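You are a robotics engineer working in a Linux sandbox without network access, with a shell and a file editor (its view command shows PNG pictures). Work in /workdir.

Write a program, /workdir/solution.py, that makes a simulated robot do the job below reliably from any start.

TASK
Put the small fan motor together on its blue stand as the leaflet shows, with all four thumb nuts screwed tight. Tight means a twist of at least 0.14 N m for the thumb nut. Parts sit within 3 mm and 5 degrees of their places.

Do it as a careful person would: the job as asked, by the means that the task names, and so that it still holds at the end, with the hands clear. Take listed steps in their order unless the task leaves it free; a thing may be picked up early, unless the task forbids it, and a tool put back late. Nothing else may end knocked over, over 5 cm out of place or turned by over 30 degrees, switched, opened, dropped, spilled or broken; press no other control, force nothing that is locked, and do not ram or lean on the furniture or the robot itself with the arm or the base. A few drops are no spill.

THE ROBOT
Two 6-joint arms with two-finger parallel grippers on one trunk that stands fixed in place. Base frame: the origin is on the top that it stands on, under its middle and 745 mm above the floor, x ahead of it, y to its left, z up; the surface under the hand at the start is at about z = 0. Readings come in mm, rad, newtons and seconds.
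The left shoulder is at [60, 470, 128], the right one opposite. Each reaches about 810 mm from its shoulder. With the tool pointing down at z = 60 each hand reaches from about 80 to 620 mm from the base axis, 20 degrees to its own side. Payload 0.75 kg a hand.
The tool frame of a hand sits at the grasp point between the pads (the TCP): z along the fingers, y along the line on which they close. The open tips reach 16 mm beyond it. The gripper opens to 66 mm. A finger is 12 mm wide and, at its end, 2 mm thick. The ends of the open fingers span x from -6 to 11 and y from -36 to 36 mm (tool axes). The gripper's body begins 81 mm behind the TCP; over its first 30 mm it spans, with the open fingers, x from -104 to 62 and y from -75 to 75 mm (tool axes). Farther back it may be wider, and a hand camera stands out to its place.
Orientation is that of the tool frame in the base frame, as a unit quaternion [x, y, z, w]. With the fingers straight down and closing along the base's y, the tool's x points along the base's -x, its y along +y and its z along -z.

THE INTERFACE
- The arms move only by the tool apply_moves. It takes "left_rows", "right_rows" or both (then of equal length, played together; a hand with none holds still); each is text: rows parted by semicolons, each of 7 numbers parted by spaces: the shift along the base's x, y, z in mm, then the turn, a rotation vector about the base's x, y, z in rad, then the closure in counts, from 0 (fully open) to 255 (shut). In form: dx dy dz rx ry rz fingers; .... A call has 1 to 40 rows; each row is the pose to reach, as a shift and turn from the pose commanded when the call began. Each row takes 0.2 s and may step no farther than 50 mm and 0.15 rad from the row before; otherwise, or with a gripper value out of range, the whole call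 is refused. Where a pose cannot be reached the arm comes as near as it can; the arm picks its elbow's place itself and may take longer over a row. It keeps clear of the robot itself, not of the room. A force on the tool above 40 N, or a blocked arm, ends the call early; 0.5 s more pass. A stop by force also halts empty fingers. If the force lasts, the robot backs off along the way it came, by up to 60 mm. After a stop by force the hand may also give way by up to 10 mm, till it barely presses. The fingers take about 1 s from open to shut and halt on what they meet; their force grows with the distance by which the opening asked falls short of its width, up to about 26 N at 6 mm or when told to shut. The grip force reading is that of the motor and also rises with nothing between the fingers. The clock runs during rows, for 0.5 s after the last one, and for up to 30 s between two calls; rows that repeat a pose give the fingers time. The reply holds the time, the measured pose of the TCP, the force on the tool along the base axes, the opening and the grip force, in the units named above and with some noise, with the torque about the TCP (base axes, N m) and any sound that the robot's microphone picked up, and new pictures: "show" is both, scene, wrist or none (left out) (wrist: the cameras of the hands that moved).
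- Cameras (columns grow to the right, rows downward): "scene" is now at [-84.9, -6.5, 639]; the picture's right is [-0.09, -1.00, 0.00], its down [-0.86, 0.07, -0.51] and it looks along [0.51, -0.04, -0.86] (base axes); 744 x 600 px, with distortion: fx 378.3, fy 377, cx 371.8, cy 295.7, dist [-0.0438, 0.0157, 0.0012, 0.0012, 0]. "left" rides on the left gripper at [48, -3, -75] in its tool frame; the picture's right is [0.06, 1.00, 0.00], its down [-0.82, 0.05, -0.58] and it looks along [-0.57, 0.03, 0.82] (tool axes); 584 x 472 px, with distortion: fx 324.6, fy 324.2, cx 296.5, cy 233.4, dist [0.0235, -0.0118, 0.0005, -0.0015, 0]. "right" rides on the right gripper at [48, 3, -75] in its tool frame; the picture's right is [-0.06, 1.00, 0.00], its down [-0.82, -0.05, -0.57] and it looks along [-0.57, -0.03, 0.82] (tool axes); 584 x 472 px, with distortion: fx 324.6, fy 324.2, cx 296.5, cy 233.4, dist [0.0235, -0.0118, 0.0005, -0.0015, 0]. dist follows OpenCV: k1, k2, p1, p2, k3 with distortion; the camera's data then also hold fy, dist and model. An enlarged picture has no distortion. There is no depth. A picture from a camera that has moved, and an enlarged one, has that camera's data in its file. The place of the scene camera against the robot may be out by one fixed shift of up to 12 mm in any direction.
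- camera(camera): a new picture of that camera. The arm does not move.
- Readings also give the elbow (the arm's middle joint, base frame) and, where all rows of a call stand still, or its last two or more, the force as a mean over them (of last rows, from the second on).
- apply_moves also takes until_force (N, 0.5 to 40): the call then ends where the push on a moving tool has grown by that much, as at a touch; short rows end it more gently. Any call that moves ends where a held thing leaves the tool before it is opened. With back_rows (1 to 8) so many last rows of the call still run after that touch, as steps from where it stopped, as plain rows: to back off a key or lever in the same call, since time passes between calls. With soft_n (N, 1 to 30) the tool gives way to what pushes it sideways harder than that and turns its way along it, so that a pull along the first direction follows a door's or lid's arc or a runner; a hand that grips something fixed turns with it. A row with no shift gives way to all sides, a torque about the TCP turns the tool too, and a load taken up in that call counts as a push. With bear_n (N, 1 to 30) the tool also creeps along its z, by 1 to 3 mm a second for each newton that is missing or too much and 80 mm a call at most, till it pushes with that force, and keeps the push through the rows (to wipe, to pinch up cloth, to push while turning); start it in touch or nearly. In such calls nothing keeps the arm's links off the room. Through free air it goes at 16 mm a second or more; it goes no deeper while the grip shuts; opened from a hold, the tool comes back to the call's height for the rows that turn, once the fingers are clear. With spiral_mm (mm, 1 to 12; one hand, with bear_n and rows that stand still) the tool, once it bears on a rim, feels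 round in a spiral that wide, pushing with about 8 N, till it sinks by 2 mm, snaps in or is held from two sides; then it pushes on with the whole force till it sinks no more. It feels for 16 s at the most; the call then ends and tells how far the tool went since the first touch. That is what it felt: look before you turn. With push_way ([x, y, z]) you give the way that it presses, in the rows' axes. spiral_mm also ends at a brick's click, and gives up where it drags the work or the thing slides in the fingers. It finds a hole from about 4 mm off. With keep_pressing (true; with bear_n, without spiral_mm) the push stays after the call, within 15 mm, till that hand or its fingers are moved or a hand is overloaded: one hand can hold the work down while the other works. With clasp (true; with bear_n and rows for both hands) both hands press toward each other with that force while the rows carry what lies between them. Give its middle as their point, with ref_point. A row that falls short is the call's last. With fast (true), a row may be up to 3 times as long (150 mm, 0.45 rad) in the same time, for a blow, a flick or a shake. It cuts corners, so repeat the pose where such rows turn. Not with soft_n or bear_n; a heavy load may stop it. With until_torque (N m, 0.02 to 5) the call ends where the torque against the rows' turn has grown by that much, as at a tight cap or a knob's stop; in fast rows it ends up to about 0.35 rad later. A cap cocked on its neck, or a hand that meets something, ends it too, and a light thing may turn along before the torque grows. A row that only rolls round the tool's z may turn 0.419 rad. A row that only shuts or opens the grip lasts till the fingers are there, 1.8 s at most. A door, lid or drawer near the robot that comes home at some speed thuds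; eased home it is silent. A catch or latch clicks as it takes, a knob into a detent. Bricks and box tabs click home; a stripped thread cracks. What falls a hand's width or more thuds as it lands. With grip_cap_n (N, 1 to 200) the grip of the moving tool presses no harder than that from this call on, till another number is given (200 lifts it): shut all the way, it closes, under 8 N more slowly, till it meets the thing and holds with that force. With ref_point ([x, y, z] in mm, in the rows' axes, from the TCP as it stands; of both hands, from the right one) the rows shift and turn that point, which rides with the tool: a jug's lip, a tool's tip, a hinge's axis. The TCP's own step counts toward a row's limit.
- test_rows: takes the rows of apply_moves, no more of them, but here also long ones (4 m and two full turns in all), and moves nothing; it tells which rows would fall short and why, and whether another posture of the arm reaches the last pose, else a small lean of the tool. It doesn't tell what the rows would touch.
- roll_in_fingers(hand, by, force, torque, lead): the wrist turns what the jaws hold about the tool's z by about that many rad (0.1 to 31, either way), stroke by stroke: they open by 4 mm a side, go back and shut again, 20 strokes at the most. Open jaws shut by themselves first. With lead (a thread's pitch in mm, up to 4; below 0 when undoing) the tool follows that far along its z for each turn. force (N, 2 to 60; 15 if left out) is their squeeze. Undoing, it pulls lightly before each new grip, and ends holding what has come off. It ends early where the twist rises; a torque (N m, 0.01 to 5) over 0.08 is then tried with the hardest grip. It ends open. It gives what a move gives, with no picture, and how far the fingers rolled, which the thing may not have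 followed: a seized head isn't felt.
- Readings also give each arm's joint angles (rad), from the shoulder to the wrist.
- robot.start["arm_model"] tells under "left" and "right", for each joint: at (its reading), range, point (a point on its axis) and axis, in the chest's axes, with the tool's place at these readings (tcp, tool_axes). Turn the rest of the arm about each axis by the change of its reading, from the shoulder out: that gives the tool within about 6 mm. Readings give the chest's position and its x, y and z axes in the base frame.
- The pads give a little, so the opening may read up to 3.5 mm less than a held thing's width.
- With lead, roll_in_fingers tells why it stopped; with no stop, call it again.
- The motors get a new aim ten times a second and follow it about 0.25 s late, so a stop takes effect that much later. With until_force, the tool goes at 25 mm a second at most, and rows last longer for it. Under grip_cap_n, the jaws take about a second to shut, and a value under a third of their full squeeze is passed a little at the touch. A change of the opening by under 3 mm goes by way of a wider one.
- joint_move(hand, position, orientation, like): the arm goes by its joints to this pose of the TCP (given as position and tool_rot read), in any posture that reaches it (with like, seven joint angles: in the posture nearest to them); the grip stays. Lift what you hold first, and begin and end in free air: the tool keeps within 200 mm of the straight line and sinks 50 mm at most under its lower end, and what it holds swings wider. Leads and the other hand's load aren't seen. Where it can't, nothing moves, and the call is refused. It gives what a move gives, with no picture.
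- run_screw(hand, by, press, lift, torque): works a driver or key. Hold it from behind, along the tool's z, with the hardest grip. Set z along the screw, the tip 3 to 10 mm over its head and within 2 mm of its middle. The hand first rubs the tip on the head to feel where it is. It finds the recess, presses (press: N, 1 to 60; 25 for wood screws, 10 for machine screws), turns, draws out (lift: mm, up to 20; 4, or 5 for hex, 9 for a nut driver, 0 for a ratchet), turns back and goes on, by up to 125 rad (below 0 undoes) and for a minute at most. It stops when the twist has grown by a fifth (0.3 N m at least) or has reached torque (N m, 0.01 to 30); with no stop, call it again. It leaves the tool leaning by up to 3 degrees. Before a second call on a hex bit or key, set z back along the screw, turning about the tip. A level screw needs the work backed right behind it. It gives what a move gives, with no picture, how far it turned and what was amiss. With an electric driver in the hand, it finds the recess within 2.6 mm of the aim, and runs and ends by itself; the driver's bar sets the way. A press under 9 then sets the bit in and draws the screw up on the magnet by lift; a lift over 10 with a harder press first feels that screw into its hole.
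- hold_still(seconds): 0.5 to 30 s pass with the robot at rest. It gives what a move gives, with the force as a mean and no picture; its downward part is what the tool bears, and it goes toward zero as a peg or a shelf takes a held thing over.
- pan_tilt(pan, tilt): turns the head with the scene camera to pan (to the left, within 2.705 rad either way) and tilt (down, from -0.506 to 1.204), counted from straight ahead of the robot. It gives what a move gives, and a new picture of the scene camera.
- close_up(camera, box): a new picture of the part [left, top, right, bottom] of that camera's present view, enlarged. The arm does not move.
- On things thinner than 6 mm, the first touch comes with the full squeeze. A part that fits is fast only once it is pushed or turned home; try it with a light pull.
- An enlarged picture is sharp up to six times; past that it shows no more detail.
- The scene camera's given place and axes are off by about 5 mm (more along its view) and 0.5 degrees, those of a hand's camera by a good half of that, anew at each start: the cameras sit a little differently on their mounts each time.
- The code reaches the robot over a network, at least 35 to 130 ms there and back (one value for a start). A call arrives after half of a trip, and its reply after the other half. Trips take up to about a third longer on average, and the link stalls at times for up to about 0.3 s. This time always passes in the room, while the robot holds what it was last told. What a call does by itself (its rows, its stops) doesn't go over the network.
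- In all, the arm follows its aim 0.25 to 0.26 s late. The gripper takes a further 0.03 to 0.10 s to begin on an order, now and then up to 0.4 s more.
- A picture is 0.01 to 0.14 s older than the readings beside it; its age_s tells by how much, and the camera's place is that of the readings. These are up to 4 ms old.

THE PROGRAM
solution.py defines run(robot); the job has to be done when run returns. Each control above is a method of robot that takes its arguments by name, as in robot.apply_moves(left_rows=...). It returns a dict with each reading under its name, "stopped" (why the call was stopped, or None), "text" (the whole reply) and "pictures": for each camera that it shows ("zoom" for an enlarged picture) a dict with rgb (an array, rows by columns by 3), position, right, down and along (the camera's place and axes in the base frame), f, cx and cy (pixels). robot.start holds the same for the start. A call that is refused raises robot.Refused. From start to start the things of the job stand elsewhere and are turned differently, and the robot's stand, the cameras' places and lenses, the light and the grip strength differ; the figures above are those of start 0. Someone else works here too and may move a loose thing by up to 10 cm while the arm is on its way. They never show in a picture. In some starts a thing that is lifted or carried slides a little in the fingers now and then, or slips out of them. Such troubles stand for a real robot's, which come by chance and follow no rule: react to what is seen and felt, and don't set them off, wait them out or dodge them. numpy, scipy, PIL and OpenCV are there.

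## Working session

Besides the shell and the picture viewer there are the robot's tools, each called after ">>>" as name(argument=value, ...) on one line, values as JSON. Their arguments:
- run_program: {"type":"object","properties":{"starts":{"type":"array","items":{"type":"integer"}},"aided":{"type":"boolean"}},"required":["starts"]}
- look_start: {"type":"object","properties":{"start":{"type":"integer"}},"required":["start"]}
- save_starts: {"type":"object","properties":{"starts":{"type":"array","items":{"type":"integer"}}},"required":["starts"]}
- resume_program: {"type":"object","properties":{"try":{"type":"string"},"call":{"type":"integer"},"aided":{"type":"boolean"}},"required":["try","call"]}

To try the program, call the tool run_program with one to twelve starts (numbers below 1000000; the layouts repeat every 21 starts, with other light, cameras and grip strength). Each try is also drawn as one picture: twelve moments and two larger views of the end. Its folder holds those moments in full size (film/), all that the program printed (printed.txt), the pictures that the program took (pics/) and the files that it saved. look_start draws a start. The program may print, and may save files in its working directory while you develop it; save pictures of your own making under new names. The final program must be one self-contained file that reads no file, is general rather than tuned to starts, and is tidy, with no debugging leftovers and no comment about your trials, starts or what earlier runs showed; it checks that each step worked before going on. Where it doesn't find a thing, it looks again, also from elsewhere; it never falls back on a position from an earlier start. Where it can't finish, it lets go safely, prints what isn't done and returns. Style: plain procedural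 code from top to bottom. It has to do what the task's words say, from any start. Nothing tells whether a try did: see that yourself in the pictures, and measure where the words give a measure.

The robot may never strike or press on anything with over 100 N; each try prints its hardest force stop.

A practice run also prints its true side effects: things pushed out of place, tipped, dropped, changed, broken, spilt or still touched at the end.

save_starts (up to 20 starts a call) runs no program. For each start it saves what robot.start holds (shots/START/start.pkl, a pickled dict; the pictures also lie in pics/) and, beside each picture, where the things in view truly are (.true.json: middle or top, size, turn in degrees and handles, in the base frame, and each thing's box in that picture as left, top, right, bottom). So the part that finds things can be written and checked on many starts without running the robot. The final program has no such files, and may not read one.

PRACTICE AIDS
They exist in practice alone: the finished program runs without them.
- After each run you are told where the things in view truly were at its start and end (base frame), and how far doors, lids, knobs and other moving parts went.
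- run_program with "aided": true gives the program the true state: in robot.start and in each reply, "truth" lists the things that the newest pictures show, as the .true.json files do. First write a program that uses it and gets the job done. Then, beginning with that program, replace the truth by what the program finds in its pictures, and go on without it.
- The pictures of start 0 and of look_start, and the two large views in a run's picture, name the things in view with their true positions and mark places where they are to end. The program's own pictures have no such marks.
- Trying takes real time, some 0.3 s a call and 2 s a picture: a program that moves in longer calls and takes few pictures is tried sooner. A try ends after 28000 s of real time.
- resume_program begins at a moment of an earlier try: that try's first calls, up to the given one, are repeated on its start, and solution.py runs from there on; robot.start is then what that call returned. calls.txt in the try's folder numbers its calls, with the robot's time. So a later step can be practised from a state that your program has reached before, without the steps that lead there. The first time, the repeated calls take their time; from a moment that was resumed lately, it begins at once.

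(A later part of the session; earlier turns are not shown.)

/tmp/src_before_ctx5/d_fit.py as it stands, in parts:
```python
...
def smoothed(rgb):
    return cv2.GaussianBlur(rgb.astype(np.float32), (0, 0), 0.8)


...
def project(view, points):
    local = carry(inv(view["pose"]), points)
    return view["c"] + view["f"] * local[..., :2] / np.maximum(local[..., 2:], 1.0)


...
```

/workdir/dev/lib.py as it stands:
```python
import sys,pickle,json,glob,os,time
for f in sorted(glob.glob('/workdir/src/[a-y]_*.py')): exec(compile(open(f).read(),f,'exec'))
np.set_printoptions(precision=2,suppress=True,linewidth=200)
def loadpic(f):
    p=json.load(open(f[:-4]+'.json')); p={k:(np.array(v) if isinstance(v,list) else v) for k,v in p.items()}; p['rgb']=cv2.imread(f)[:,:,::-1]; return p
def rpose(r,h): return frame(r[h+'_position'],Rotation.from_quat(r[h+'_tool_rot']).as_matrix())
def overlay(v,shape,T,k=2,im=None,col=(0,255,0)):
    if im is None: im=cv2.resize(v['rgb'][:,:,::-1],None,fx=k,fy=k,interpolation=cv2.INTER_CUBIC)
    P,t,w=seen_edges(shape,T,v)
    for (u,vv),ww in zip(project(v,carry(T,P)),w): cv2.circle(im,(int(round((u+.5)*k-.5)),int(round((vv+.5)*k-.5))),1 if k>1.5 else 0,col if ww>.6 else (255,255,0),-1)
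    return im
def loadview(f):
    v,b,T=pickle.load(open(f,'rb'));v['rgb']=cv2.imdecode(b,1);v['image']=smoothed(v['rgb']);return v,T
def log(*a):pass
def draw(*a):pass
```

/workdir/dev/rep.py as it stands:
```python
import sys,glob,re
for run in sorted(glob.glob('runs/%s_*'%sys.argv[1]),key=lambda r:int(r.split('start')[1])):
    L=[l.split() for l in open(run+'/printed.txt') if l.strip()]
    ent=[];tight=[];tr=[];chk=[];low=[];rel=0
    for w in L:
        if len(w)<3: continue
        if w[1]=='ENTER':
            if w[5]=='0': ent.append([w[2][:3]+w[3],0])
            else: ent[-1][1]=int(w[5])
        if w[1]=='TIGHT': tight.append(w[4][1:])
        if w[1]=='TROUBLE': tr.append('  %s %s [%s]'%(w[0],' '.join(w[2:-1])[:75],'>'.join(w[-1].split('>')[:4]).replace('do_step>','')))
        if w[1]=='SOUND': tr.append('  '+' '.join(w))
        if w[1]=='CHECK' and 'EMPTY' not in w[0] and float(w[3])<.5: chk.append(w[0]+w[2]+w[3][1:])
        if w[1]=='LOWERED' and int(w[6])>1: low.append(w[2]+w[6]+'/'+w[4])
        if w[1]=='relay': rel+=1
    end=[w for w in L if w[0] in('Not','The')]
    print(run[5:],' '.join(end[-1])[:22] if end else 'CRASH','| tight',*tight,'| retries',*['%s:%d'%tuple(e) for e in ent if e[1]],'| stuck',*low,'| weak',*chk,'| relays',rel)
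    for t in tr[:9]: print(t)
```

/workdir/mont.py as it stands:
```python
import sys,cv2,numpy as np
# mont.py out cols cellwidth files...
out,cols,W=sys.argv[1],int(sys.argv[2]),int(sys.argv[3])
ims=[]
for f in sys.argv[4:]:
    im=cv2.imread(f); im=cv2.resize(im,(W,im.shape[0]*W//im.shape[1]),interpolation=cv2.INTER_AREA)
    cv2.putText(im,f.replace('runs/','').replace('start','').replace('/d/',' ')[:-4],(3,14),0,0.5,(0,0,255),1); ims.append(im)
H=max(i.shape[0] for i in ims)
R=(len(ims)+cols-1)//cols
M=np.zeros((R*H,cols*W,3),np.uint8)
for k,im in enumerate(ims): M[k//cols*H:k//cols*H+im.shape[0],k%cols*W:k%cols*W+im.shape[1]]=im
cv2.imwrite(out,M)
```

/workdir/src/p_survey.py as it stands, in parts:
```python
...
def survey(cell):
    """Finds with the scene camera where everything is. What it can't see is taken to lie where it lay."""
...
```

>>> run_program(starts=[113,114,115,116,117,118,119,120,121,122,123,124])

```text
start 113: the program ran to its end; ended at 1761 s after 1252 calls; force stops 0; side effects: none; picture: runs/031_start113/film.png
truly, at the start (base frame, mm): bronze bush middle [176.0, 260.0, 7.0], turned 180.0 degrees; felt oil ring middle [432.0, 281.0, 14.0], turned 107.0 degrees; bronze bush middle [178.0, 153.0, 7.0], turned -42.0 degrees; felt oil ring middle [242.0, -21.0, 14.0], turned 35.0 degrees; copper wound stator middle [216.0, 89.0, 23.0], turned 113.0 degrees; rotor middle [469.0, 20.0, 68.0], turned 72.0 degrees; shaft spacer middle [550.0, 336.0, 5.0], turned -99.0 degrees; end bell middle [409.0, 416.0, 9.0], turned -167.0 degrees; round vented cover middle [259.0, -180.0, 22.0], turned 179.0 degrees; thumb nut middle [466.0, 128.0, 20.0], turned -126.0 degrees; thumb nut middle [316.0, 129.0, 20.0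], turned -99.0 degrees; thumb nut middle [347.0, -94.0, 20.0], turned 39.0 degrees; thumb nut middle [149.0, 1.0, 11.0], turned 69.0 degrees; motor stand middle [353.0, 20.0, 68.0], turned -90.0 degrees; motor parts board middle [363.0, 20.0, 13.0], turned -90.0 degrees; motor leaflet middle [632.0, 5.0, 133.0], turned -90.0 degrees
truly, at the end (base frame, mm): felt oil ring middle [354.0, 19.0, 109.0], turned 90.0 degrees; copper wound stator middle [354.0, 19.0, 77.0], turned 180.0 degrees; rotor middle [353.0, 19.0, 103.0], turned 58.0 degrees; shaft spacer middle [353.0, 19.0, 92.0], turned -129.0 degrees; end bell middle [354.0, 19.0, 96.0], turned 90.0 degrees; round vented cover middle [353.0, 20.0, 118.0], turned 180.0 degrees; thumb nut middle [377.0, 44.0, 130.0], turned -19.0 degrees; thumb nut middle [377.0, -4.0, 130.0], turned 95.0 degrees; thumb nut middle [329.0, -4.0, 130.0], turned -80.0 degrees; thumb nut middle [329.0, 44.0, 130.0], turned -153.0 degrees; yellow t-shirt middle [311.0, 558.0, 32.0], its own corners (two of the hem, then the upper outer ends) [[290.0, 615.0, 1.0], [337.0, 565.0, 1.0], [301.0, 452.0, 4.0], [275.0, 530.0, 1.0]], the middle of its top edge [278.0, 543.0, 59.0], 18% lying open

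start 114: the program ran to its end; ended at 2252 s after 1649 calls; force stops 0; side effects: none; picture: runs/031_start114/film.png
truly, at the start (base frame, mm): bronze bush middle [189.0, -109.0, 7.0], turned 70.0 degrees; felt oil ring middle [183.0, 217.0, 5.0], turned 48.0 degrees; bronze bush middle [352.0, -87.0, 16.0], turned -126.0 degrees; felt oil ring middle [223.0, 104.0, 11.0], turned -77.0 degrees; copper wound stator middle [464.0, 144.0, 26.0], turned 107.0 degrees; rotor middle [471.0, -254.0, 59.0], turned -94.0 degrees; shaft spacer middle [454.0, 303.0, 14.0], turned 78.0 degrees; end bell middle [254.0, 345.0, 18.0], turned -50.0 degrees; round vented cover middle [440.0, -137.0, 22.0], turned 96.0 degrees; thumb nut middle [484.0, -63.0, 20.0], turned -4.0 degrees; thumb nut middle [235.0, -9.0, 20.0], turned 167.0 degrees; thumb nut middle [127.0, -25.0, 11.0], turned -71.0 degrees; thumb nut middle [336.0, -260.0, 11.0], turned -70.0 degrees; motor stand middle [353.0, 70.0, 68.0], turned -90.0 degrees; motor parts board middle [363.0, 70.0, 13.0], turned -90.0 degrees; motor leaflet middle [622.0, 44.0, 133.0], turned -90.0 degrees
truly, at the end (base frame, mm): bronze bush middle [353.0, 70.0, 50.0], turned -31.0 degrees; copper wound stator middle [353.0, 70.0, 77.0], turned 90.0 degrees; rotor middle [353.0, 70.0, 103.0], turned -23.0 degrees; end bell middle [354.0, 70.0, 96.0], turned -90.0 degrees; round vented cover middle [354.0, 70.0, 118.0], turned 90.0 degrees; thumb nut middle [378.0, 94.0, 130.0], turned -156.0 degrees; thumb nut middle [377.0, 46.0, 130.0], turned -28.0 degrees; thumb nut middle [330.0, 94.0, 130.0], turned 85.0 degrees; thumb nut middle [329.0, 46.0, 130.0], turned 114.0 degrees; yellow t-shirt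 middle [311.0, 608.0, 32.0], its own corners (two of the hem, then the upper outer ends) [[290.0, 665.0, 1.0], [337.0, 615.0, 1.0], [301.0, 502.0, 4.0], [275.0, 580.0, 1.0]], the middle of its top edge [278.0, 593.0, 59.0], 18% lying open

start 115: the program ran to its end; ended at 1834 s after 1264 calls; force stops 0; side effects: none; picture: runs/031_start115/film.png
truly, at the start (base frame, mm): bronze bush middle [186.0, 121.0, 7.0], turned 42.0 degrees; felt oil ring middle [433.0, 278.0, 14.0], turned 124.0 degrees; bronze bush middle [433.0, 65.0, 16.0], turned 110.0 degrees; felt oil ring middle [330.0, 174.0, 14.0], turned -176.0 degrees; copper wound stator middle [403.0, 197.0, 26.0], turned -178.0 degrees; rotor middle [277.0, -120.0, 68.0], turned -94.0 degrees; shaft spacer middle [230.0, 80.0, 14.0], turned 166.0 degrees; end bell middle [384.0, 350.0, 14.0], turned 91.0 degrees; round vented cover middle [452.0, -282.0, 22.0], turned 31.0 degrees; thumb nut middle [284.0, -248.0, 20.0], turned 99.0 degrees; thumb nut middle [252.0, 159.0, 20.0], turned -170.0 degrees; thumb nut middle [322.0, -184.0, 20.0], turned 92.0 degrees; thumb nut middle [165.0, -199.0, 11.0], turned 173.0 degrees; motor stand middle [353.0, 20.0, 68.0], turned -90.0 degrees; motor parts board middle [363.0, 20.0, 13.0], turned -90.0 degrees; motor leaflet middle [623.0, 10.0, 133.0], turned -89.0 degrees
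truly, at the end (base frame, mm): felt oil ring middle [353.0, 19.0, 52.0], turned 138.0 degrees; bronze bush middle [353.0, 19.0, 108.0], turned -160.0 degrees; felt oil ring middle [353.0, 20.0, 109.0], turned 170.0 degrees; copper wound stator middle [353.0, 19.0, 77.0], turned 90.0 degrees; rotor middle [353.0, 19.0, 103.0], turned -96.0 degrees; end bell middle [353.0, 19.0, 96.0], turned 0.0 degrees; round vented cover middle [353.0, 19.0, 118.0], turned 90.0 degrees; thumb nut middle [329.0, -4.0, 130.0], turned -121.0 degrees; thumb nut middle [329.0, 44.0, 130.0], turned -11.0 degrees; thumb nut middle [377.0, 43.0, 130.0], turned -97.0 degrees; thumb nut middle [377.0, -5.0, 130.0], turned -87.0 degrees; yellow t-shirt middle [311.0, 558.0, 32.0], its own corners (two of the hem, then the upper outer ends) [[290.0, 615.0, 1.0], [337.0, 565.0, 1.0], [301.0, 452.0, 4.0], [275.0, 530.0, 1.0]], the middle of its top edge [278.0, 543.0, 59.0], 18% lying open

start 116: the program ran to its end; ended at 2038 s after 1455 calls; force stops 0; side effects: none; picture: runs/031_start116/film.png
truly, at the start (base frame, mm): bronze bush middle [179.0, 163.0, 7.0], turned 151.0 degrees; felt oil ring middle [255.0, 190.0, 14.0], turned -166.0 degrees; bronze bush middle [233.0, 238.0, 16.0], turned 6.0 degrees; felt oil ring middle [246.0, -58.0, 14.0], turned 10.0 degrees; copper wound stator middle [419.0, 307.0, 26.0], turned -92.0 degrees; rotor middle [231.0, 49.0, 68.0], turned -4.0 degrees; shaft spacer middle [399.0, 199.0, 14.0], turned 28.0 degrees; end bell middle [242.0, 389.0, 9.0], turned -83.0 degrees; round vented cover middle [424.0, -308.0, 19.0], turned 93.0 degrees; thumb nut middle [310.0, -272.0, 20.0], turned -158.0 degrees; thumb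 nut middle [459.0, 91.0, 20.0], turned 153.0 degrees; thumb nut middle [285.0, -229.0, 20.0], turned -30.0 degrees; thumb nut middle [176.0, -33.0, 11.0], turned 75.0 degrees; motor stand middle [353.0, 20.0, 68.0], turned -90.0 degrees; motor parts board middle [363.0, 20.0, 13.0], turned -90.0 degrees; motor leaflet middle [631.0, -15.0, 133.0], turned -89.0 degrees
truly, at the end (base frame, mm): copper wound stator middle [354.0, 23.0, 77.0], turned -178.0 degrees; rotor middle [353.0, 23.0, 103.0], turned -20.0 degrees; shaft spacer middle [353.0, 23.0, 92.0], turned 0.0 degrees; end bell middle [354.0, 23.0, 96.0], turned -178.0 degrees; round vented cover middle [354.0, 23.0, 118.0], turned -178.0 degrees; thumb nut middle [331.0, -2.0, 130.0], turned -48.0 degrees; thumb nut middle [329.0, 46.0, 130.0], turned -129.0 degrees; thumb nut middle [377.0, 47.0, 130.0], turned 159.0 degrees; thumb nut middle [378.0, -1.0, 130.0], turned -17.0 degrees; yellow t-shirt middle [311.0, 558.0, 32.0], its own corners (two of the hem, then the upper outer ends) [[290.0, 615.0, 1.0], [337.0, 565.0, 1.0], [301.0, 452.0, 4.0], [275.0, 530.0, 1.0]], the middle of its top edge [278.0, 543.0, 59.0], 18% lying open

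start 117: the program ran to its end; ended at 1861 s after 1320 calls; force stops 0; side effects: none; picture: runs/031_start117/film.png
truly, at the start (base frame, mm): bronze bush middle [249.0, 205.0, 16.0], turned -167.0 degrees; felt oil ring middle [181.0, -105.0, 5.0], turned -28.0 degrees; bronze bush middle [434.0, 88.0, 16.0], turned 180.0 degrees; felt oil ring middle [314.0, 237.0, 14.0], turned -32.0 degrees; copper wound stator middle [216.0, 142.0, 23.0], turned 94.0 degrees; rotor middle [239.0, 50.0, 68.0], turned -154.0 degrees; shaft spacer middle [472.0, 136.0, 14.0], turned 7.0 degrees; end bell middle [436.0, 353.0, 14.0], turned 88.0 degrees; round vented cover middle [430.0, -280.0, 21.0], turned -178.0 degrees; thumb nut middle [419.0, 152.0, 20.0], turned -92.0 degrees; thumb nut middle [139.0, -28.0, 11.0], turned 33.0 degrees; thumb nut middle [114.0, -90.0, 11.0], turned -116.0 degrees; thumb nut middle [471.0, -22.0, 20.0], turned 177.0 degrees; motor stand middle [353.0, 20.0, 68.0], turned -90.0 degrees; motor parts board middle [363.0, 20.0, 13.0], turned -90.0 degrees; green shorts middle [601.0, 514.0, 31.0], its own corners (two of the hem, then the upper outer ends) [[638.0, 483.0, 1.0], [675.0, 580.0, 2.0], [484.0, 580.0, 2.0], [559.0, 461.0, 2.0]], the middle of its top edge [500.0, 428.0, 1.0], 22% lying open
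truly, at the end (base frame, mm): copper wound stator middle [354.0, 19.0, 77.0], turned -1.0 degrees; rotor middle [354.0, 19.0, 103.0], turned -173.0 degrees; shaft spacer middle [354.0, 20.0, 92.0], turned -4.0 degrees; end bell middle [354.0, 19.0, 96.0], turned -1.0 degrees; round vented cover middle [354.0, 19.0, 118.0], turned 179.0 degrees; thumb nut middle [331.0, 44.0, 130.0], turned 22.0 degrees; thumb nut middle [379.0, 42.0, 130.0], turned -26.0 degrees; thumb nut middle [329.0, -4.0, 130.0], turned -19.0 degrees; thumb nut middle [377.0, -6.0, 130.0], turned -122.0 degrees; yellow t-shirt middle [311.0, 558.0, 32.0], its own corners (two of the hem, then the upper outer ends) [[290.0, 615.0, 1.0], [337.0, 565.0, 1.0], [301.0, 452.0, 4.0], [275.0, 530.0, 1.0]], the middle of its top edge [278.0, 543.0, 59.0], 18% lying open

start 118: the program ran to its end; ended at 1915 s after 1302 calls; force stops 0; side effects: none; picture: runs/031_start118/film.png
truly, at the start (base frame, mm): bronze bush middle [276.0, -30.0, 16.0], turned 114.0 degrees; felt oil ring middle [452.0, -20.0, 14.0], turned 21.0 degrees; bronze bush middle [259.0, 160.0, 16.0], turned -57.0 degrees; felt oil ring middle [469.0, 106.0, 14.0], turned -167.0 degrees; copper wound stator middle [408.0, 203.0, 26.0], turned -15.0 degrees; rotor middle [448.0, -178.0, 68.0], turned 171.0 degrees; shaft spacer middle [385.0, 316.0, 14.0], turned -9.0 degrees; end bell middle [143.0, 87.0, 9.0], turned 64.0 degrees; round vented cover middle [470.0, -274.0, 22.0], turned -16.0 degrees; thumb nut middle [312.0, -97.0, 20.0], turned -18.0 degrees; thumb nut middle [445.0, -65.0, 20.0], turned 109.0 degrees; thumb nut middle [235.0, -256.0, 20.0], turned 4.0 degrees; thumb nut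 middle [153.0, -46.0, 11.0], turned 74.0 degrees; motor stand middle [353.0, 20.0, 68.0], turned -90.0 degrees; motor parts board middle [363.0, 20.0, 13.0], turned -90.0 degrees; motor leaflet middle [627.0, 31.0, 133.0], turned -89.0 degrees
truly, at the end (base frame, mm): felt oil ring middle [354.0, 20.0, 109.0], turned -30.0 degrees; copper wound stator middle [354.0, 20.0, 77.0], turned -90.0 degrees; rotor middle [354.0, 20.0, 103.0], turned -156.0 degrees; shaft spacer middle [354.0, 20.0, 92.0], turned -56.0 degrees; end bell middle [354.0, 20.0, 96.0], turned 90.0 degrees; round vented cover middle [354.0, 21.0, 118.0], turned 0.0 degrees; thumb nut middle [378.0, 45.0, 130.0], turned 90.0 degrees; thumb nut middle [378.0, -3.0, 130.0], turned 36.0 degrees; thumb nut middle [330.0, -4.0, 130.0], turned 145.0 degrees; thumb nut middle [330.0, 44.0, 130.0], turned -143.0 degrees; yellow t-shirt middle [311.0, 558.0, 32.0], its own corners (two of the hem, then the upper outer ends) [[290.0, 615.0, 1.0], [337.0, 565.0, 1.0], [301.0, 452.0, 4.0], [275.0, 530.0, 1.0]], the middle of its top edge [278.0, 543.0, 59.0], 18% lying open

start 119: the program ran to its end; ended at 1718 s after 1165 calls; force stops 0; side effects: none; picture: runs/031_start119/film.png
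truly, at the start (base frame, mm): bronze bush middle [345.0, 243.0, 16.0], turned 174.0 degrees; felt oil ring middle [266.0, 307.0, 14.0], turned -147.0 degrees; bronze bush middle [456.0, 188.0, 16.0], turned -142.0 degrees; felt oil ring middle [357.0, -33.0, 14.0], turned -153.0 degrees; copper wound stator middle [149.0, 28.0, 17.0], turned 105.0 degrees; rotor middle [343.0, -140.0, 68.0], turned -173.0 degrees; shaft spacer middle [199.0, 160.0, 5.0], turned 20.0 degrees; end bell middle [473.0, 371.0, 14.0], turned 44.0 degrees; round vented cover middle [475.0, -252.0, 18.0], turned 44.0 degrees; thumb nut middle [260.0, 4.0, 20.0], turned -81.0 degrees; thumb nut middle [234.0, -38.0, 20.0], turned -118.0 degrees; thumb nut middle [246.0, 196.0, 20.0], turned -41.0 degrees; thumb nut middle [105.0, -55.0, 11.0], turned 54.0 degrees; motor stand middle [353.0, 70.0, 68.0], turned -90.0 degrees; motor parts board middle [363.0, 70.0, 13.0], turned -90.0 degrees; motor leaflet middle [617.0, 78.0, 133.0], turned -91.0 degrees
truly, at the end (base frame, mm): bronze bush middle [354.0, 70.0, 108.0], turned 173.0 degrees; copper wound stator middle [354.0, 70.0, 77.0], turned 90.0 degrees; rotor middle [354.0, 70.0, 103.0], turned -157.0 degrees; end bell middle [353.0, 70.0, 96.0], turned -90.0 degrees; round vented cover middle [354.0, 70.0, 118.0], turned 180.0 degrees; thumb nut middle [377.0, 46.0, 130.0], turned 99.0 degrees; thumb nut middle [329.0, 46.0, 130.0], turned 53.0 degrees; thumb nut middle [378.0, 94.0, 130.0], turned 131.0 degrees; thumb nut middle [330.0, 94.0, 130.0], turned -168.0 degrees; yellow t-shirt middle [311.0, 608.0, 32.0], its own corners (two of the hem, then the upper outer ends) [[290.0, 665.0, 1.0], [337.0, 615.0, 1.0], [301.0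, 502.0, 4.0], [275.0, 580.0, 1.0]], the middle of its top edge [278.0, 593.0, 59.0], 18% lying open

start 120: the program ran to its end; ended at 1811 s after 1334 calls; force stops 0; side effects: none; picture: runs/031_start120/film.png
truly, at the start (base frame, mm): bronze bush middle [144.0, 236.0, 7.0], turned 153.0 degrees; felt oil ring middle [312.0, 169.0, 14.0], turned -16.0 degrees; bronze bush middle [193.0, 107.0, 16.0], turned 175.0 degrees; felt oil ring middle [413.0, 278.0, 14.0], turned 177.0 degrees; copper wound stator middle [225.0, 200.0, 26.0], turned -101.0 degrees; rotor middle [141.0, -150.0, 59.0], turned -3.0 degrees; shaft spacer middle [203.0, 427.0, 5.0], turned -132.0 degrees; end bell middle [381.0, 371.0, 18.0], turned -25.0 degrees; round vented cover middle [303.0, -153.0, 22.0], turned -86.0 degrees; thumb nut middle [266.0, -237.0, 20.0], turned 159.0 degrees; thumb nut middle [212.0, 42.0, 20.0], turned -113.0 degrees; thumb nut middle [95.0, -30.0, 11.0], turned -11.0 degrees; thumb nut middle [280.0, -57.0, 20.0], turned -173.0 degrees; motor stand middle [303.0, 70.0, 68.0], turned -90.0 degrees; motor leaflet middle [572.0, 151.0, 133.0], turned -89.0 degrees; motor parts board middle [313.0, 70.0, 13.0], turned -90.0 degrees
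truly, at the end (base frame, mm): felt oil ring middle [303.0, 70.0, 109.0], turned 14.0 degrees; felt oil ring middle [303.0, 70.0, 52.0], turned 131.0 degrees; copper wound stator middle [303.0, 70.0, 77.0], turned 180.0 degrees; rotor middle [303.0, 70.0, 103.0], turned 140.0 degrees; end bell middle [303.0, 70.0, 96.0], turned -90.0 degrees; round vented cover middle [303.0, 69.0, 118.0], turned -90.0 degrees; thumb nut middle [327.0, 94.0, 130.0], turned -15.0 degrees; thumb nut middle [327.0, 46.0, 130.0], turned 54.0 degrees; thumb nut middle [279.0, 94.0, 130.0], turned 116.0 degrees; thumb nut middle [279.0, 46.0, 130.0], turned -45.0 degrees; yellow t-shirt middle [261.0, 608.0, 32.0], its own corners (two of the hem, then the upper outer ends) [[240.0, 665.0, 1.0], [287.0, 615.0, 1.0], [251.0, 502.0, 4.0], [225.0, 580.0, 1.0]], the middle of its top edge [228.0, 593.0, 59.0], 18% lying open; green shorts middle [551.0, 564.0, 31.0], its own corners (two of the hem, then the upper outer ends) [[588.0, 533.0, 1.0], [625.0, 630.0, 2.0], [434.0, 630.0, 2.0], [509.0, 511.0, 2.0]], the middle of its top edge [450.0, 478.0, 1.0], 22% lying open

start 121: the program ran to its end; ended at 2215 s after 1585 calls; force stops 0; side effects: none; picture: runs/031_start121/film.png
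truly, at the start (base frame, mm): bronze bush middle [263.0, 396.0, 7.0], turned -180.0 degrees; felt oil ring middle [329.0, 186.0, 14.0], turned -161.0 degrees; bronze bush middle [145.0, 111.0, 7.0], turned -67.0 degrees; felt oil ring middle [305.0, 351.0, 14.0], turned 52.0 degrees; copper wound stator middle [536.0, 352.0, 17.0], turned 39.0 degrees; rotor middle [403.0, 60.0, 68.0], turned -28.0 degrees; shaft spacer middle [326.0, 302.0, 14.0], turned -147.0 degrees; end bell middle [195.0, 303.0, 18.0], turned 65.0 degrees; round vented cover middle [319.0, -266.0, 18.0], turned 16.0 degrees; thumb nut middle [122.0, 147.0, 9.0], turned -39.0 degrees; thumb nut middle [425.0, -57.0, 20.0], turned 130.0 degrees; thumb nut middle [214.0, 74.0, 20.0], turned 19.0 degrees; thumb nut middle [224.0, -151.0, 20.0], turned 1.0 degrees; yellow t-shirt middle [261.0, 608.0, 32.0], its own corners (two of the hem, then the upper outer ends) [[240.0, 665.0, 1.0], [287.0, 615.0, 1.0], [251.0, 502.0, 4.0], [225.0, 580.0, 1.0]], the middle of its top edge [228.0, 593.0, 59.0], 18% lying open; green shorts middle [551.0, 564.0, 31.0], its own corners (two of the hem, then the upper outer ends) [[588.0, 533.0, 1.0], [625.0, 630.0, 2.0], [434.0, 630.0, 2.0], [509.0, 511.0, 2.0]], the middle of its top edge [450.0, 478.0, 1.0], 22% lying open
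truly, at the end (base frame, mm): bronze bush middle [303.0, 71.0, 108.0], turned -30.0 degrees; felt oil ring middle [303.0, 71.0, 52.0], turned 47.0 degrees; felt oil ring middle [303.0, 71.0, 109.0], turned 65.0 degrees; copper wound stator middle [303.0, 71.0, 77.0], turned -90.0 degrees; rotor middle [302.0, 71.0, 103.0], turned 152.0 degrees; shaft spacer middle [303.0, 71.0, 92.0], turned -133.0 degrees; end bell middle [303.0, 71.0, 96.0], turned 0.0 degrees; round vented cover middle [303.0, 71.0, 118.0], turned 90.0 degrees; thumb nut middle [327.0, 46.0, 130.0], turned -70.0 degrees; thumb nut middle [327.0, 94.0, 130.0], turned -22.0 degrees; thumb nut middle [279.0, 95.0, 130.0], turned 122.0 degrees; thumb nut middle [279.0, 47.0, 130.0], turned 152.0 degrees; yellow t-shirt middle [257.0, 606.0, 30.0], its own corners (two of the hem, then the upper outer ends) [[240.0, 665.0, 1.0], [287.0, 615.0, 1.0], [244.0, 489.0, 4.0], [225.0, 581.0, 1.0]], the middle of its top edge [219.0, 593.0, 49.0], 19% lying open; green shorts middle [551.0, 564.0, 31.0], its own corners (two of the hem, then the upper outer ends) [[588.0, 533.0, 1.0], [625.0, 630.0, 2.0], [434.0, 630.0, 2.0], [509.0, 511.0, 2.0]], the middle of its top edge [450.0, 478.0, 1.0], 22% lying open

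start 122: the program ran to its end; ended at 1808 s after 1341 calls; force stops 0; side effects: none; picture: runs/031_start122/film.png
truly, at the start (base frame, mm): bronze bush middle [310.0, 210.0, 16.0], turned -63.0 degrees; felt oil ring middle [357.0, 339.0, 14.0], turned 106.0 degrees; bronze bush middle [106.0, 52.0, 7.0], turned -25.0 degrees; felt oil ring middle [360.0, 187.0, 14.0], turned -149.0 degrees; copper wound stator middle [242.0, 183.0, 26.0], turned 30.0 degrees; rotor middle [450.0, -140.0, 68.0], turned 164.0 degrees; shaft spacer middle [253.0, 409.0, 5.0], turned -124.0 degrees; end bell middle [360.0, 443.0, 9.0], turned -175.0 degrees; round vented cover middle [337.0, -242.0, 20.0], turned -76.0 degrees; thumb nut middle [378.0, -65.0, 20.0], turned 13.0 degrees; thumb nut middle [428.0, -217.0, 20.0], turned 124.0 degrees; thumb nut middle [263.0, 51.0, 20.0], turned -118.0 degrees; thumb nut middle [267.0, 3.0, 20.0], turned -133.0 degrees; motor stand middle [353.0, 70.0, 68.0], turned -90.0 degrees; motor parts board middle [363.0, 70.0, 13.0], turned -90.0 degrees; motor leaflet middle [624.0, -23.0, 133.0], turned -88.0 degrees
truly, at the end (base frame, mm): bronze bush middle [356.0, 72.0, 108.0], turned -45.0 degrees; felt oil ring middle [356.0, 72.0, 109.0], turned 122.0 degrees; felt oil ring middle [356.0, 72.0, 52.0], turned 62.0 degrees; copper wound stator middle [356.0, 72.0, 77.0], turned 2.0 degrees; rotor middle [356.0, 72.0, 103.0], turned 169.0 degrees; shaft spacer middle [357.0, 72.0, 92.0], turned -178.0 degrees; end bell middle [356.0, 72.0, 96.0], turned 92.0 degrees; round vented cover middle [356.0, 72.0, 118.0], turned 2.0 degrees; thumb nut middle [379.0, 97.0, 130.0], turned -174.0 degrees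; thumb nut middle [381.0, 49.0, 130.0], turned -50.0 degrees; thumb nut middle [333.0, 47.0, 130.0], turned -36.0 degrees; thumb nut middle [331.0, 95.0, 130.0], turned 114.0 degrees; yellow t-shirt middle [311.0, 608.0, 32.0], its own corners (two of the hem, then the upper outer ends) [[290.0, 665.0, 1.0], [337.0, 615.0, 1.0], [301.0, 502.0, 4.0], [275.0, 580.0, 1.0]], the middle of its top edge [278.0, 593.0, 59.0], 18% lying open

start 123: the program ran to its end; ended at 1069 s after 718 calls; force stops 0; side effects: none; picture: runs/031_start123/film.png
truly, at the start (base frame, mm): bronze bush middle [188.0, -234.0, 7.0], turned 47.0 degrees; felt oil ring middle [422.0, 337.0, 10.0], turned 107.0 degrees; bronze bush middle [389.0, 287.0, 16.0], turned 85.0 degrees; felt oil ring middle [591.0, 251.0, 5.0], turned -5.0 degrees; copper wound stator middle [201.0, 33.0, 18.0], turned -44.0 degrees; rotor middle [506.0, -271.0, 59.0], turned 54.0 degrees; shaft spacer middle [238.0, 292.0, 14.0], turned -117.0 degrees; end bell middle [267.0, 227.0, 18.0], turned -40.0 degrees; round vented cover middle [332.0, -162.0, 22.0], turned -130.0 degrees; thumb nut middle [400.0, -328.0, 11.0], turned 142.0 degrees; thumb nut middle [426.0, -76.0, 20.0], turned 95.0 degrees; thumb nut middle [394.0, 154.0, 20.0], turned 48.0 degrees; thumb nut middle [437.0, -148.0, 20.0], turned 178.0 degrees; motor stand middle [353.0, 20.0, 68.0], turned -90.0 degrees; motor parts board middle [363.0, 20.0, 13.0], turned -90.0 degrees; motor leaflet middle [622.0, 3.0, 133.0], turned -92.0 degrees
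truly, at the end (base frame, mm): felt oil ring middle [353.0, 20.0, 52.0], turned -105.0 degrees; bronze bush middle [353.0, 20.0, 108.0], turned 24.0 degrees; felt oil ring middle [591.0, 251.0, 5.0], turned -5.0 degrees; copper wound stator middle [353.0, 20.0, 77.0], turned -90.0 degrees; rotor middle [353.0, 20.0, 103.0], turned 97.0 degrees; end bell middle [353.0, 20.0, 96.0], turned -90.0 degrees; round vented cover middle [332.0, -162.0, 22.0], turned -130.0 degrees; thumb nut middle [400.0, -328.0, 11.0], turned 142.0 degrees; thumb nut middle [426.0, -76.0, 20.0], turned 95.0 degrees; thumb nut middle [394.0, 154.0, 20.0], turned 48.0 degrees; thumb nut middle [437.0, -148.0, 20.0], turned 178.0 degrees; yellow t-shirt middle [311.0, 558.0, 32.0], its own corners (two of the hem, then the upper outer ends) [[290.0, 615.0, 1.0], [337.0, 565.0, 1.0], [301.0, 452.0, 4.0], [275.0, 530.0, 1.0]], the middle of its top edge [278.0, 543.0, 59.0], 18% lying open

start 124: the program ran to its end; ended at 1662 s after 1218 calls; force stops 0; side effects: none; picture: runs/031_start124/film.png
truly, at the start (base frame, mm): bronze bush middle [434.0, 236.0, 16.0], turned -167.0 degrees; felt oil ring middle [356.0, 245.0, 14.0], turned -114.0 degrees; bronze bush middle [368.0, -28.0, 16.0], turned 175.0 degrees; felt oil ring middle [237.0, 386.0, 10.0], turned 29.0 degrees; copper wound stator middle [546.0, 346.0, 17.0], turned 99.0 degrees; rotor middle [431.0, -129.0, 68.0], turned 75.0 degrees; shaft spacer middle [220.0, 189.0, 8.0], turned 125.0 degrees; end bell middle [260.0, 286.0, 18.0], turned -127.0 degrees; round vented cover middle [396.0, -257.0, 18.0], turned -108.0 degrees; thumb nut middle [544.0, -232.0, 11.0], turned -24.0 degrees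; thumb nut middle [195.0, 30.0, 11.0], turned -136.0 degrees; thumb nut middle [269.0, -218.0, 20.0], turned -57.0 degrees; thumb nut middle [244.0, 96.0, 20.0], turned -27.0 degrees; motor stand middle [353.0, 70.0, 68.0], turned -90.0 degrees; motor parts board middle [363.0, 70.0, 13.0], turned -90.0 degrees; motor leaflet middle [611.0, 76.0, 133.0], turned -90.0 degrees
truly, at the end (base frame, mm): bronze bush middle [354.0, 70.0, 108.0], turned 163.0 degrees; felt oil ring middle [354.0, 70.0, 109.0], turned -98.0 degrees; bronze bush middle [354.0, 70.0, 50.0], turned 130.0 degrees; copper wound stator middle [354.0, 69.0, 77.0], turned 90.0 degrees; rotor middle [354.0, 70.0, 103.0], turned 89.0 degrees; end bell middle [354.0, 70.0, 96.0], turned 180.0 degrees; round vented cover middle [354.0, 70.0, 118.0], turned -1.0 degrees; thumb nut middle [378.0, 45.0, 130.0], turned 166.0 degrees; thumb nut middle [330.0, 94.0, 130.0], turned 8.0 degrees; thumb nut middle [378.0, 93.0, 130.0], turned 115.0 degrees; thumb nut middle [330.0, 46.0, 130.0], turned -168.0 degrees; yellow t-shirt middle [311.0, 608.0, 32.0], its own corners (two of the hem, then the upper outer ends) [[290.0, 665.0, 1.0], [337.0, 615.0, 1.0], [301.0, 502.0, 4.0], [275.0, 580.0, 1.0]], the middle of its top edge [278.0, 593.0, 59.0], 18% lying open
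```

```bash
cd /workdir; cp -r src /tmp/src_031; python3 dev/rep.py 031 | cut -c1-210
```

```text
031_start113 The motor is together  | tight .206 .216 .176 .191 | retries | stuck | weak | relays 0
  230.4 the stator has moved [work>pick>reach_round]
031_start114 The motor is together  | tight .163 .172 .159 .167 | retries bus38:1 | stuck rotor7/14.9 rotor7/7.1 | weak 359.5rotor.29 562.0rotor.28 | relays 8
  333.3 the rotor sticks 15 mm above its seat [work>put_on>lower]
  534.3 the rotor sticks 7 mm above its seat [work>put_on>lower]
  1334.9 the nut has moved [work>pick>reach_round]
031_start115 The motor is together  | tight .198 .211 .200 .235 | retries bus38:1 | stuck ring2/0.2 | weak | relays 1
  1745.2 the fingers don't get round a nut [work>put_on>screw]
031_start116 The motor is together  | tight .207 .203 .200 .204 | retries bus38:1 rin106:1 | stuck | weak | relays 4
  706.7 the nut has moved [work>pick>reach_round]
  1521.7 the right arm finds no free way [work>set_down>travel]
  1562.0 the nut is not where it was seen [work>inspect]
  1753.7 the fingers don't get round a nut [work>put_on>screw]
031_start117 The motor is together  | tight .198 .172 .202 .162 | retries nut118:1 | stuck | weak | relays 1
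  74.4 the bush has moved [work>pick>reach_round]
  250.9 the stator has moved [work>pick>reach_round]
  816.9 SOUND heard: thud
  816.9 stopped in row 26 (left hand): the held thing left the tool; the commanded  [work>put_on>travel]
031_start118 The motor is together  | tight .192 .193 .206 .208 | retries bus38:1 bus96:3 | stuck | weak | relays 2
  1541.7 the nut has moved [work>pick>reach_round]
  1558.7 the nut is not where it was seen [work>inspect]
031_start119 The motor is together  | tight .205 .192 .209 .197 | retries bus96:1 | stuck | weak | relays 0
031_start120 The motor is together  | tight .169 .190 .182 .192 | retries bus38:1 | stuck rotor7/14.7 | weak 382.1rotor.28 | relays 3
  356.1 the rotor sticks 15 mm above its seat [work>put_on>lower]
031_start121 The motor is together  | tight .192 .192 .201 .192 | retries | stuck | weak | relays 3
031_start122 The motor is together  | tight .191 .159 .194 .162 | retries bus96:3 | stuck | weak | relays 2
031_start123 Not done: ring, cover, | tight | retries bus38:1 | stuck | weak | relays 0
  724.0 no ring is to be found [work>do_step]
  791.7 no ring is to be found [work>do_step]
  859.2 no ring is to be found [work>do_step]
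  925.7 no ring is to be found [work>do_step]
  996.5 no hand can take the ring [work>do_step]
  1014.0 no hand can take the ring [work>do_step]
  1032.0 no hand can take the ring [work>do_step]
  1047.8 no hand can take the ring [work>do_step]
  1063.8 no hand can take the ring [work>do_step]
031_start124 The motor is together  | tight .196 .195 .216 .175 | retries bus38:1 | stuck | weak | relays 2
```

```bash
cd /workdir && ls runs/031_start123/d | grep survey | sed -n '1p;10,14p' | tr '\n' ' '; W=200 ./lg 031 123 640 700 "travel|STAND|shaft" | head -8;  W=150 ./lg 031 123 935 997 "travel|STAND|shaft|SURVEY"; f=$(ls runs/031_start123/d/*survey.jpg | sed -n '10p;13p'); python3 mont.py view/a.jpg 3 560 $f $(ls runs/031_start123/d/*inspect.jpg | tail -1)
```

```text
0004.7_survey.jpg 0203.3_survey.jpg 0207.7_survey.jpg 0211.2_survey.jpg 0214.8_survey.jpg 0301.0_survey.jpg  642.2 steady 3 [0.1 -0.4] [-0.1 -0.2 0. ]
 644.0 ENTER bush 152 try 0 depth 5.4 [-0.9 -0.1 146.6] [0.7 -0.6] F [-2.3, 2.2, -2.3]
 647.5 poise short -1.1 drag 0.66 q [1. 0.4 1.4 0. 1. -0. ]
 647.5 motor 0.75 [-0.2 0.1 0. ] [-0.4 -0.2 -0. ]
 647.5 held bush w 13.1 0.62 0.61 0.57 0.43 [-0. 0. 0.] [-0. -0. 0.]
 647.5 steady 0 [0.2 -0.5] [0. 0.2 -0.2]
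 650.2 ENTER bush 96 try 0 depth 3.1 [-1. 0.5 92.9] [-0.1 -0.3] F [-0.6, 2.4, 7.5]
 650.2 held bush w 13.4 0.47 0.46 0.41 0.41 [0.2 -0. -0.4] [0. 0. -0.]
 996.5 inspect ring 0.49 [415.1 -40.4 16.1] [-0.5 1.2 0.7] lean 0
 996.5 TROUBLE no hand can take the ring work>do_step
```

View /workdir/view/a.jpg

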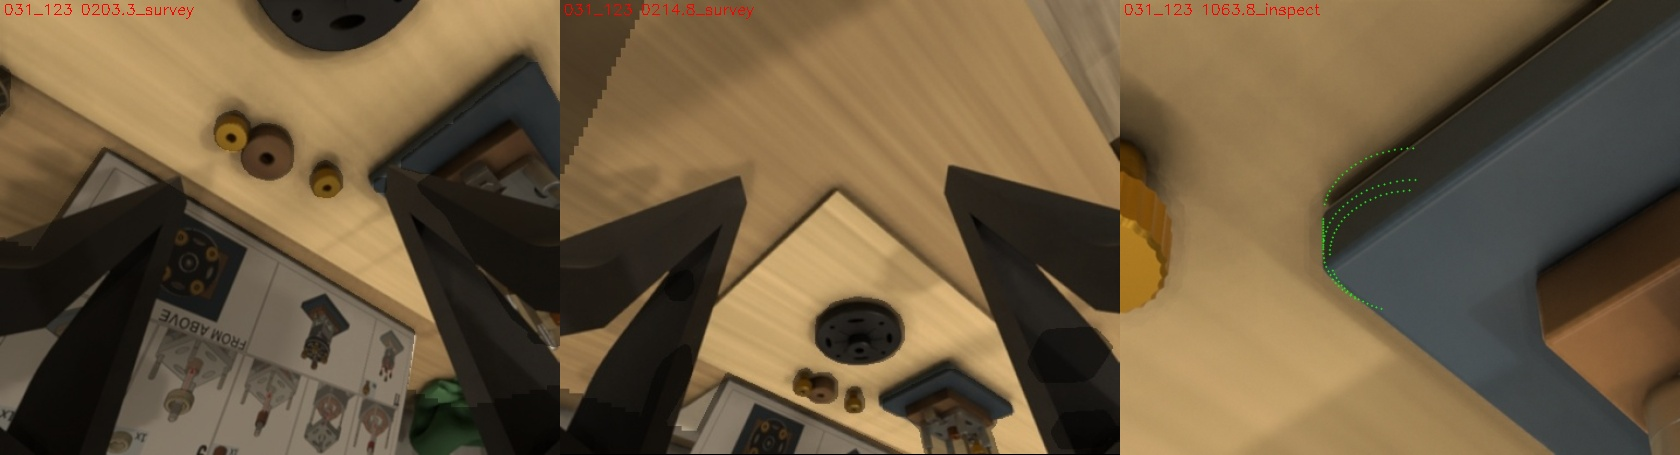

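```bash
cd /workdir && python3 mont.py view/a.jpg 2 800 $(ls runs/031_start123/d/*survey.jpg | sed -n '2p;6p')
```

```text
(no output)
```

View /workdir/view/a.jpg

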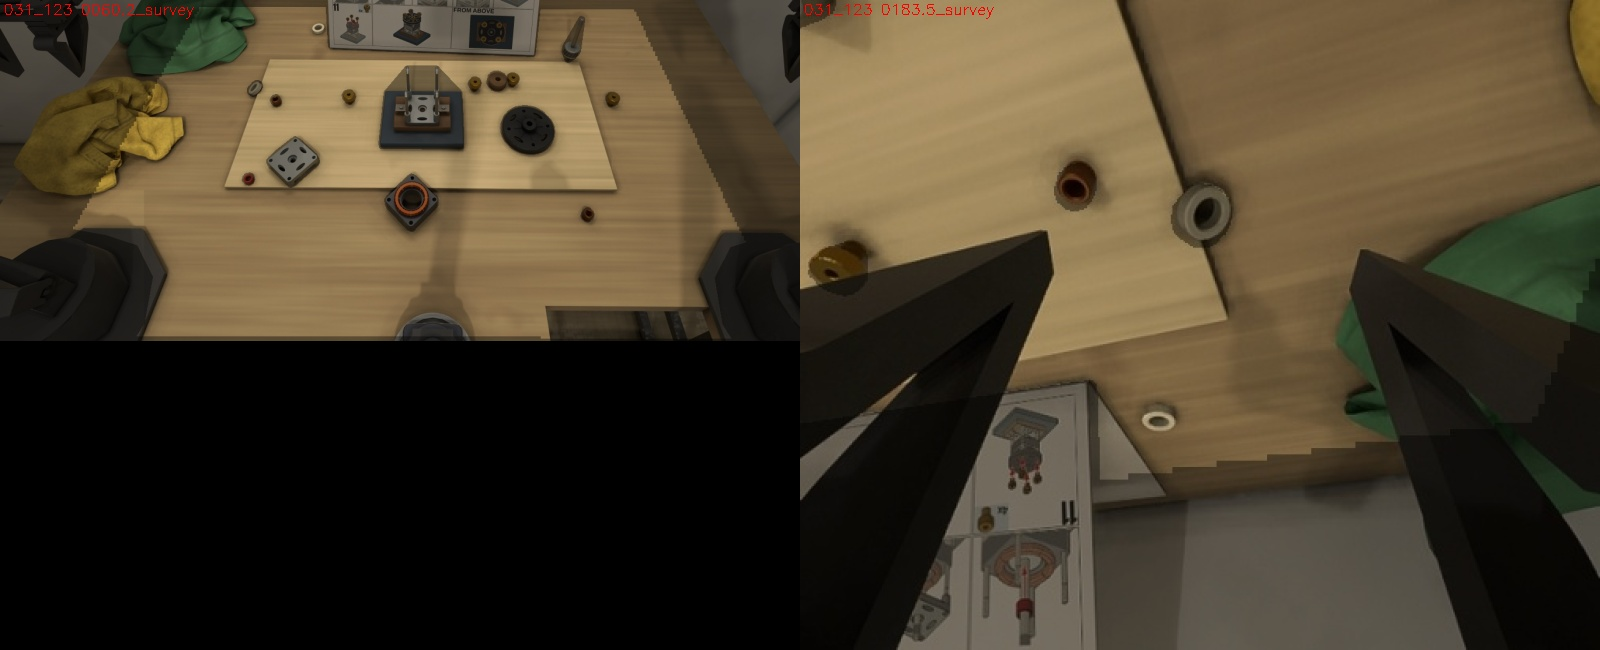

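```bash
cd /workdir && head -12 runs/031_start123/calls.txt | tr '\n' ';'; ls runs/031_start123/pics | head -8 | tr '\n' ' '; cat > dev/replay.py <<'E'
exec(open('/workdir/dev/lib.py').read())
def first_survey(run):
    "replays the first survey of a run from its pictures"
    F=sorted(glob.glob(run+'/pics/*.png'),key=lambda f:int(os.path.basename(f).split('_')[0]))
    F=iter([f for f in F if not os.path.basename(f).startswith('000')])
    global ask,log_survey,check_empty
    def ask(cell,control,**a): p=loadpic(next(F));return {'pictures':{'zoom':p,'scene':p}}
    def log_survey(cell,chart): cell['chart']=chart
    def check_empty(*a): pass
    cell={"fitted": [], "loose": [], "failed grips": [],"begun": None, "tight": [], "shaft": np.zeros(2)}
    survey(cell);return cell
E
cat > /tmp/a.py <<'E'
exec(open('/workdir/dev/replay.py').read())
c=first_survey('/workdir/runs/031_start123');ch=c['chart']
print([(t['kind'],round(t['agreement'],2)) for t in c['loose']])
r,g,b=cv2.split(np.log(smoothed(ch['rgb'])+4));wood=(r>g)&(g>b+.15)&(g<b+.6)
for p in ((591,251,9),(422,337,10)):
    u,v=project(ch,np.array(p,float)).astype(int)
    for m in (r-g,g-b,g): print(((m-np.median(m[wood]))[v,u-18:u+19:2]*100).astype(int))
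E
python3 /tmp/a.py
```

```text
1 1.9 s joint_move;2 3.5 s joint_move;3 4.7 s pan_tilt;4 4.8 s close_up;5 5.0 s close_up;6 5.2 s close_up;7 5.3 s close_up;8 5.5 s close_up;9 5.6 s close_up;10 5.8 s close_up;11 5.9 s close_up;12 6.0 s close_up;000_left.json 000_left.png 000_right.json 000_right.png 000_scene.json 000_scene.png 003_scene.json 003_scene.png [('stator', np.float64(0.92)), ('cover', np.float64(0.86)), ('bell', np.float64(0.86)), ('holder', np.float64(0.6)), ('nut', np.float64(0.78)), ('nut', np.float64(0.76)), ('nut', np.float64(0.75)), ('nut', np.float64(0.74)), ('bush', np.float64(0.8)), ('bush', np.float64(0.72)), ('spacer', np.float64(0.8)), ('rotor', np.float64(0.62)), ('ring', np.float64(0.81))]
[ 0  0  0  0  1  1  0 -5 -6 -8 -8 -7 -7 -7 -6 -2  0  0  0]
[  0   0   0   1   0   0   0  -7 -10 -10 -10 -12 -11 -11 -10  -4   0   0   0]
[  0   0   0  -5  -8 -14 -31 -31 -19  -9  -4  -9 -17 -20 -35 -48 -37 -24 -22]
[ 0  0  1  1  1  1  1  1  1  0  0  0  2 -1 -3 -3 -3 -3 -3]
[1 1 1 1 0 0 1 2 2 1 0 1 4 0 0 0 0 0 0]
[  0  -1  -2  -4  -6 -11 -23 -38 -51 -58 -62 -75 -80 -15  12  15  16  19  20]
```

```bash
cd /workdir && cat > /tmp/a.py <<'E'
exec(open('/workdir/dev/replay.py').read())
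so=stands_out
def stands_out(chart,kind,T):
    v=so(chart,kind,T)
    if kind=='ring': print(T[:3,3].round(),round(v,2),end=' | ')
    return v
c=first_survey('/workdir/runs/031_start123');ch=c['chart'];print(c['stand'][:3,3])
im=np.vstack([ch['rgb'][:200,250:750,::-1],cv2.cvtColor(np.uint8(ch['ring']*(100+155*ch['free']))[:200,250:750],cv2.COLOR_GRAY2BGR)])
cv2.imwrite('/workdir/view/a.jpg',cv2.resize(im,None,fx=1.5,fy=1.5))
E
python3 /tmp/a.py
```

```text
[  45. -169.   13.] -0.16 | [  62. -261.   13.] 0.2 | [440. 335.   7.] 0.91 | [  63. -304.    8.] 0.24 | [  67. -217.   12.] 0.03 | [  63. -271.    8.] 0.44 | [  71. -312.   12.] 0.01 | [  50. -335.   13.] 0.39 | [369.57  21.38   9.  ]
```

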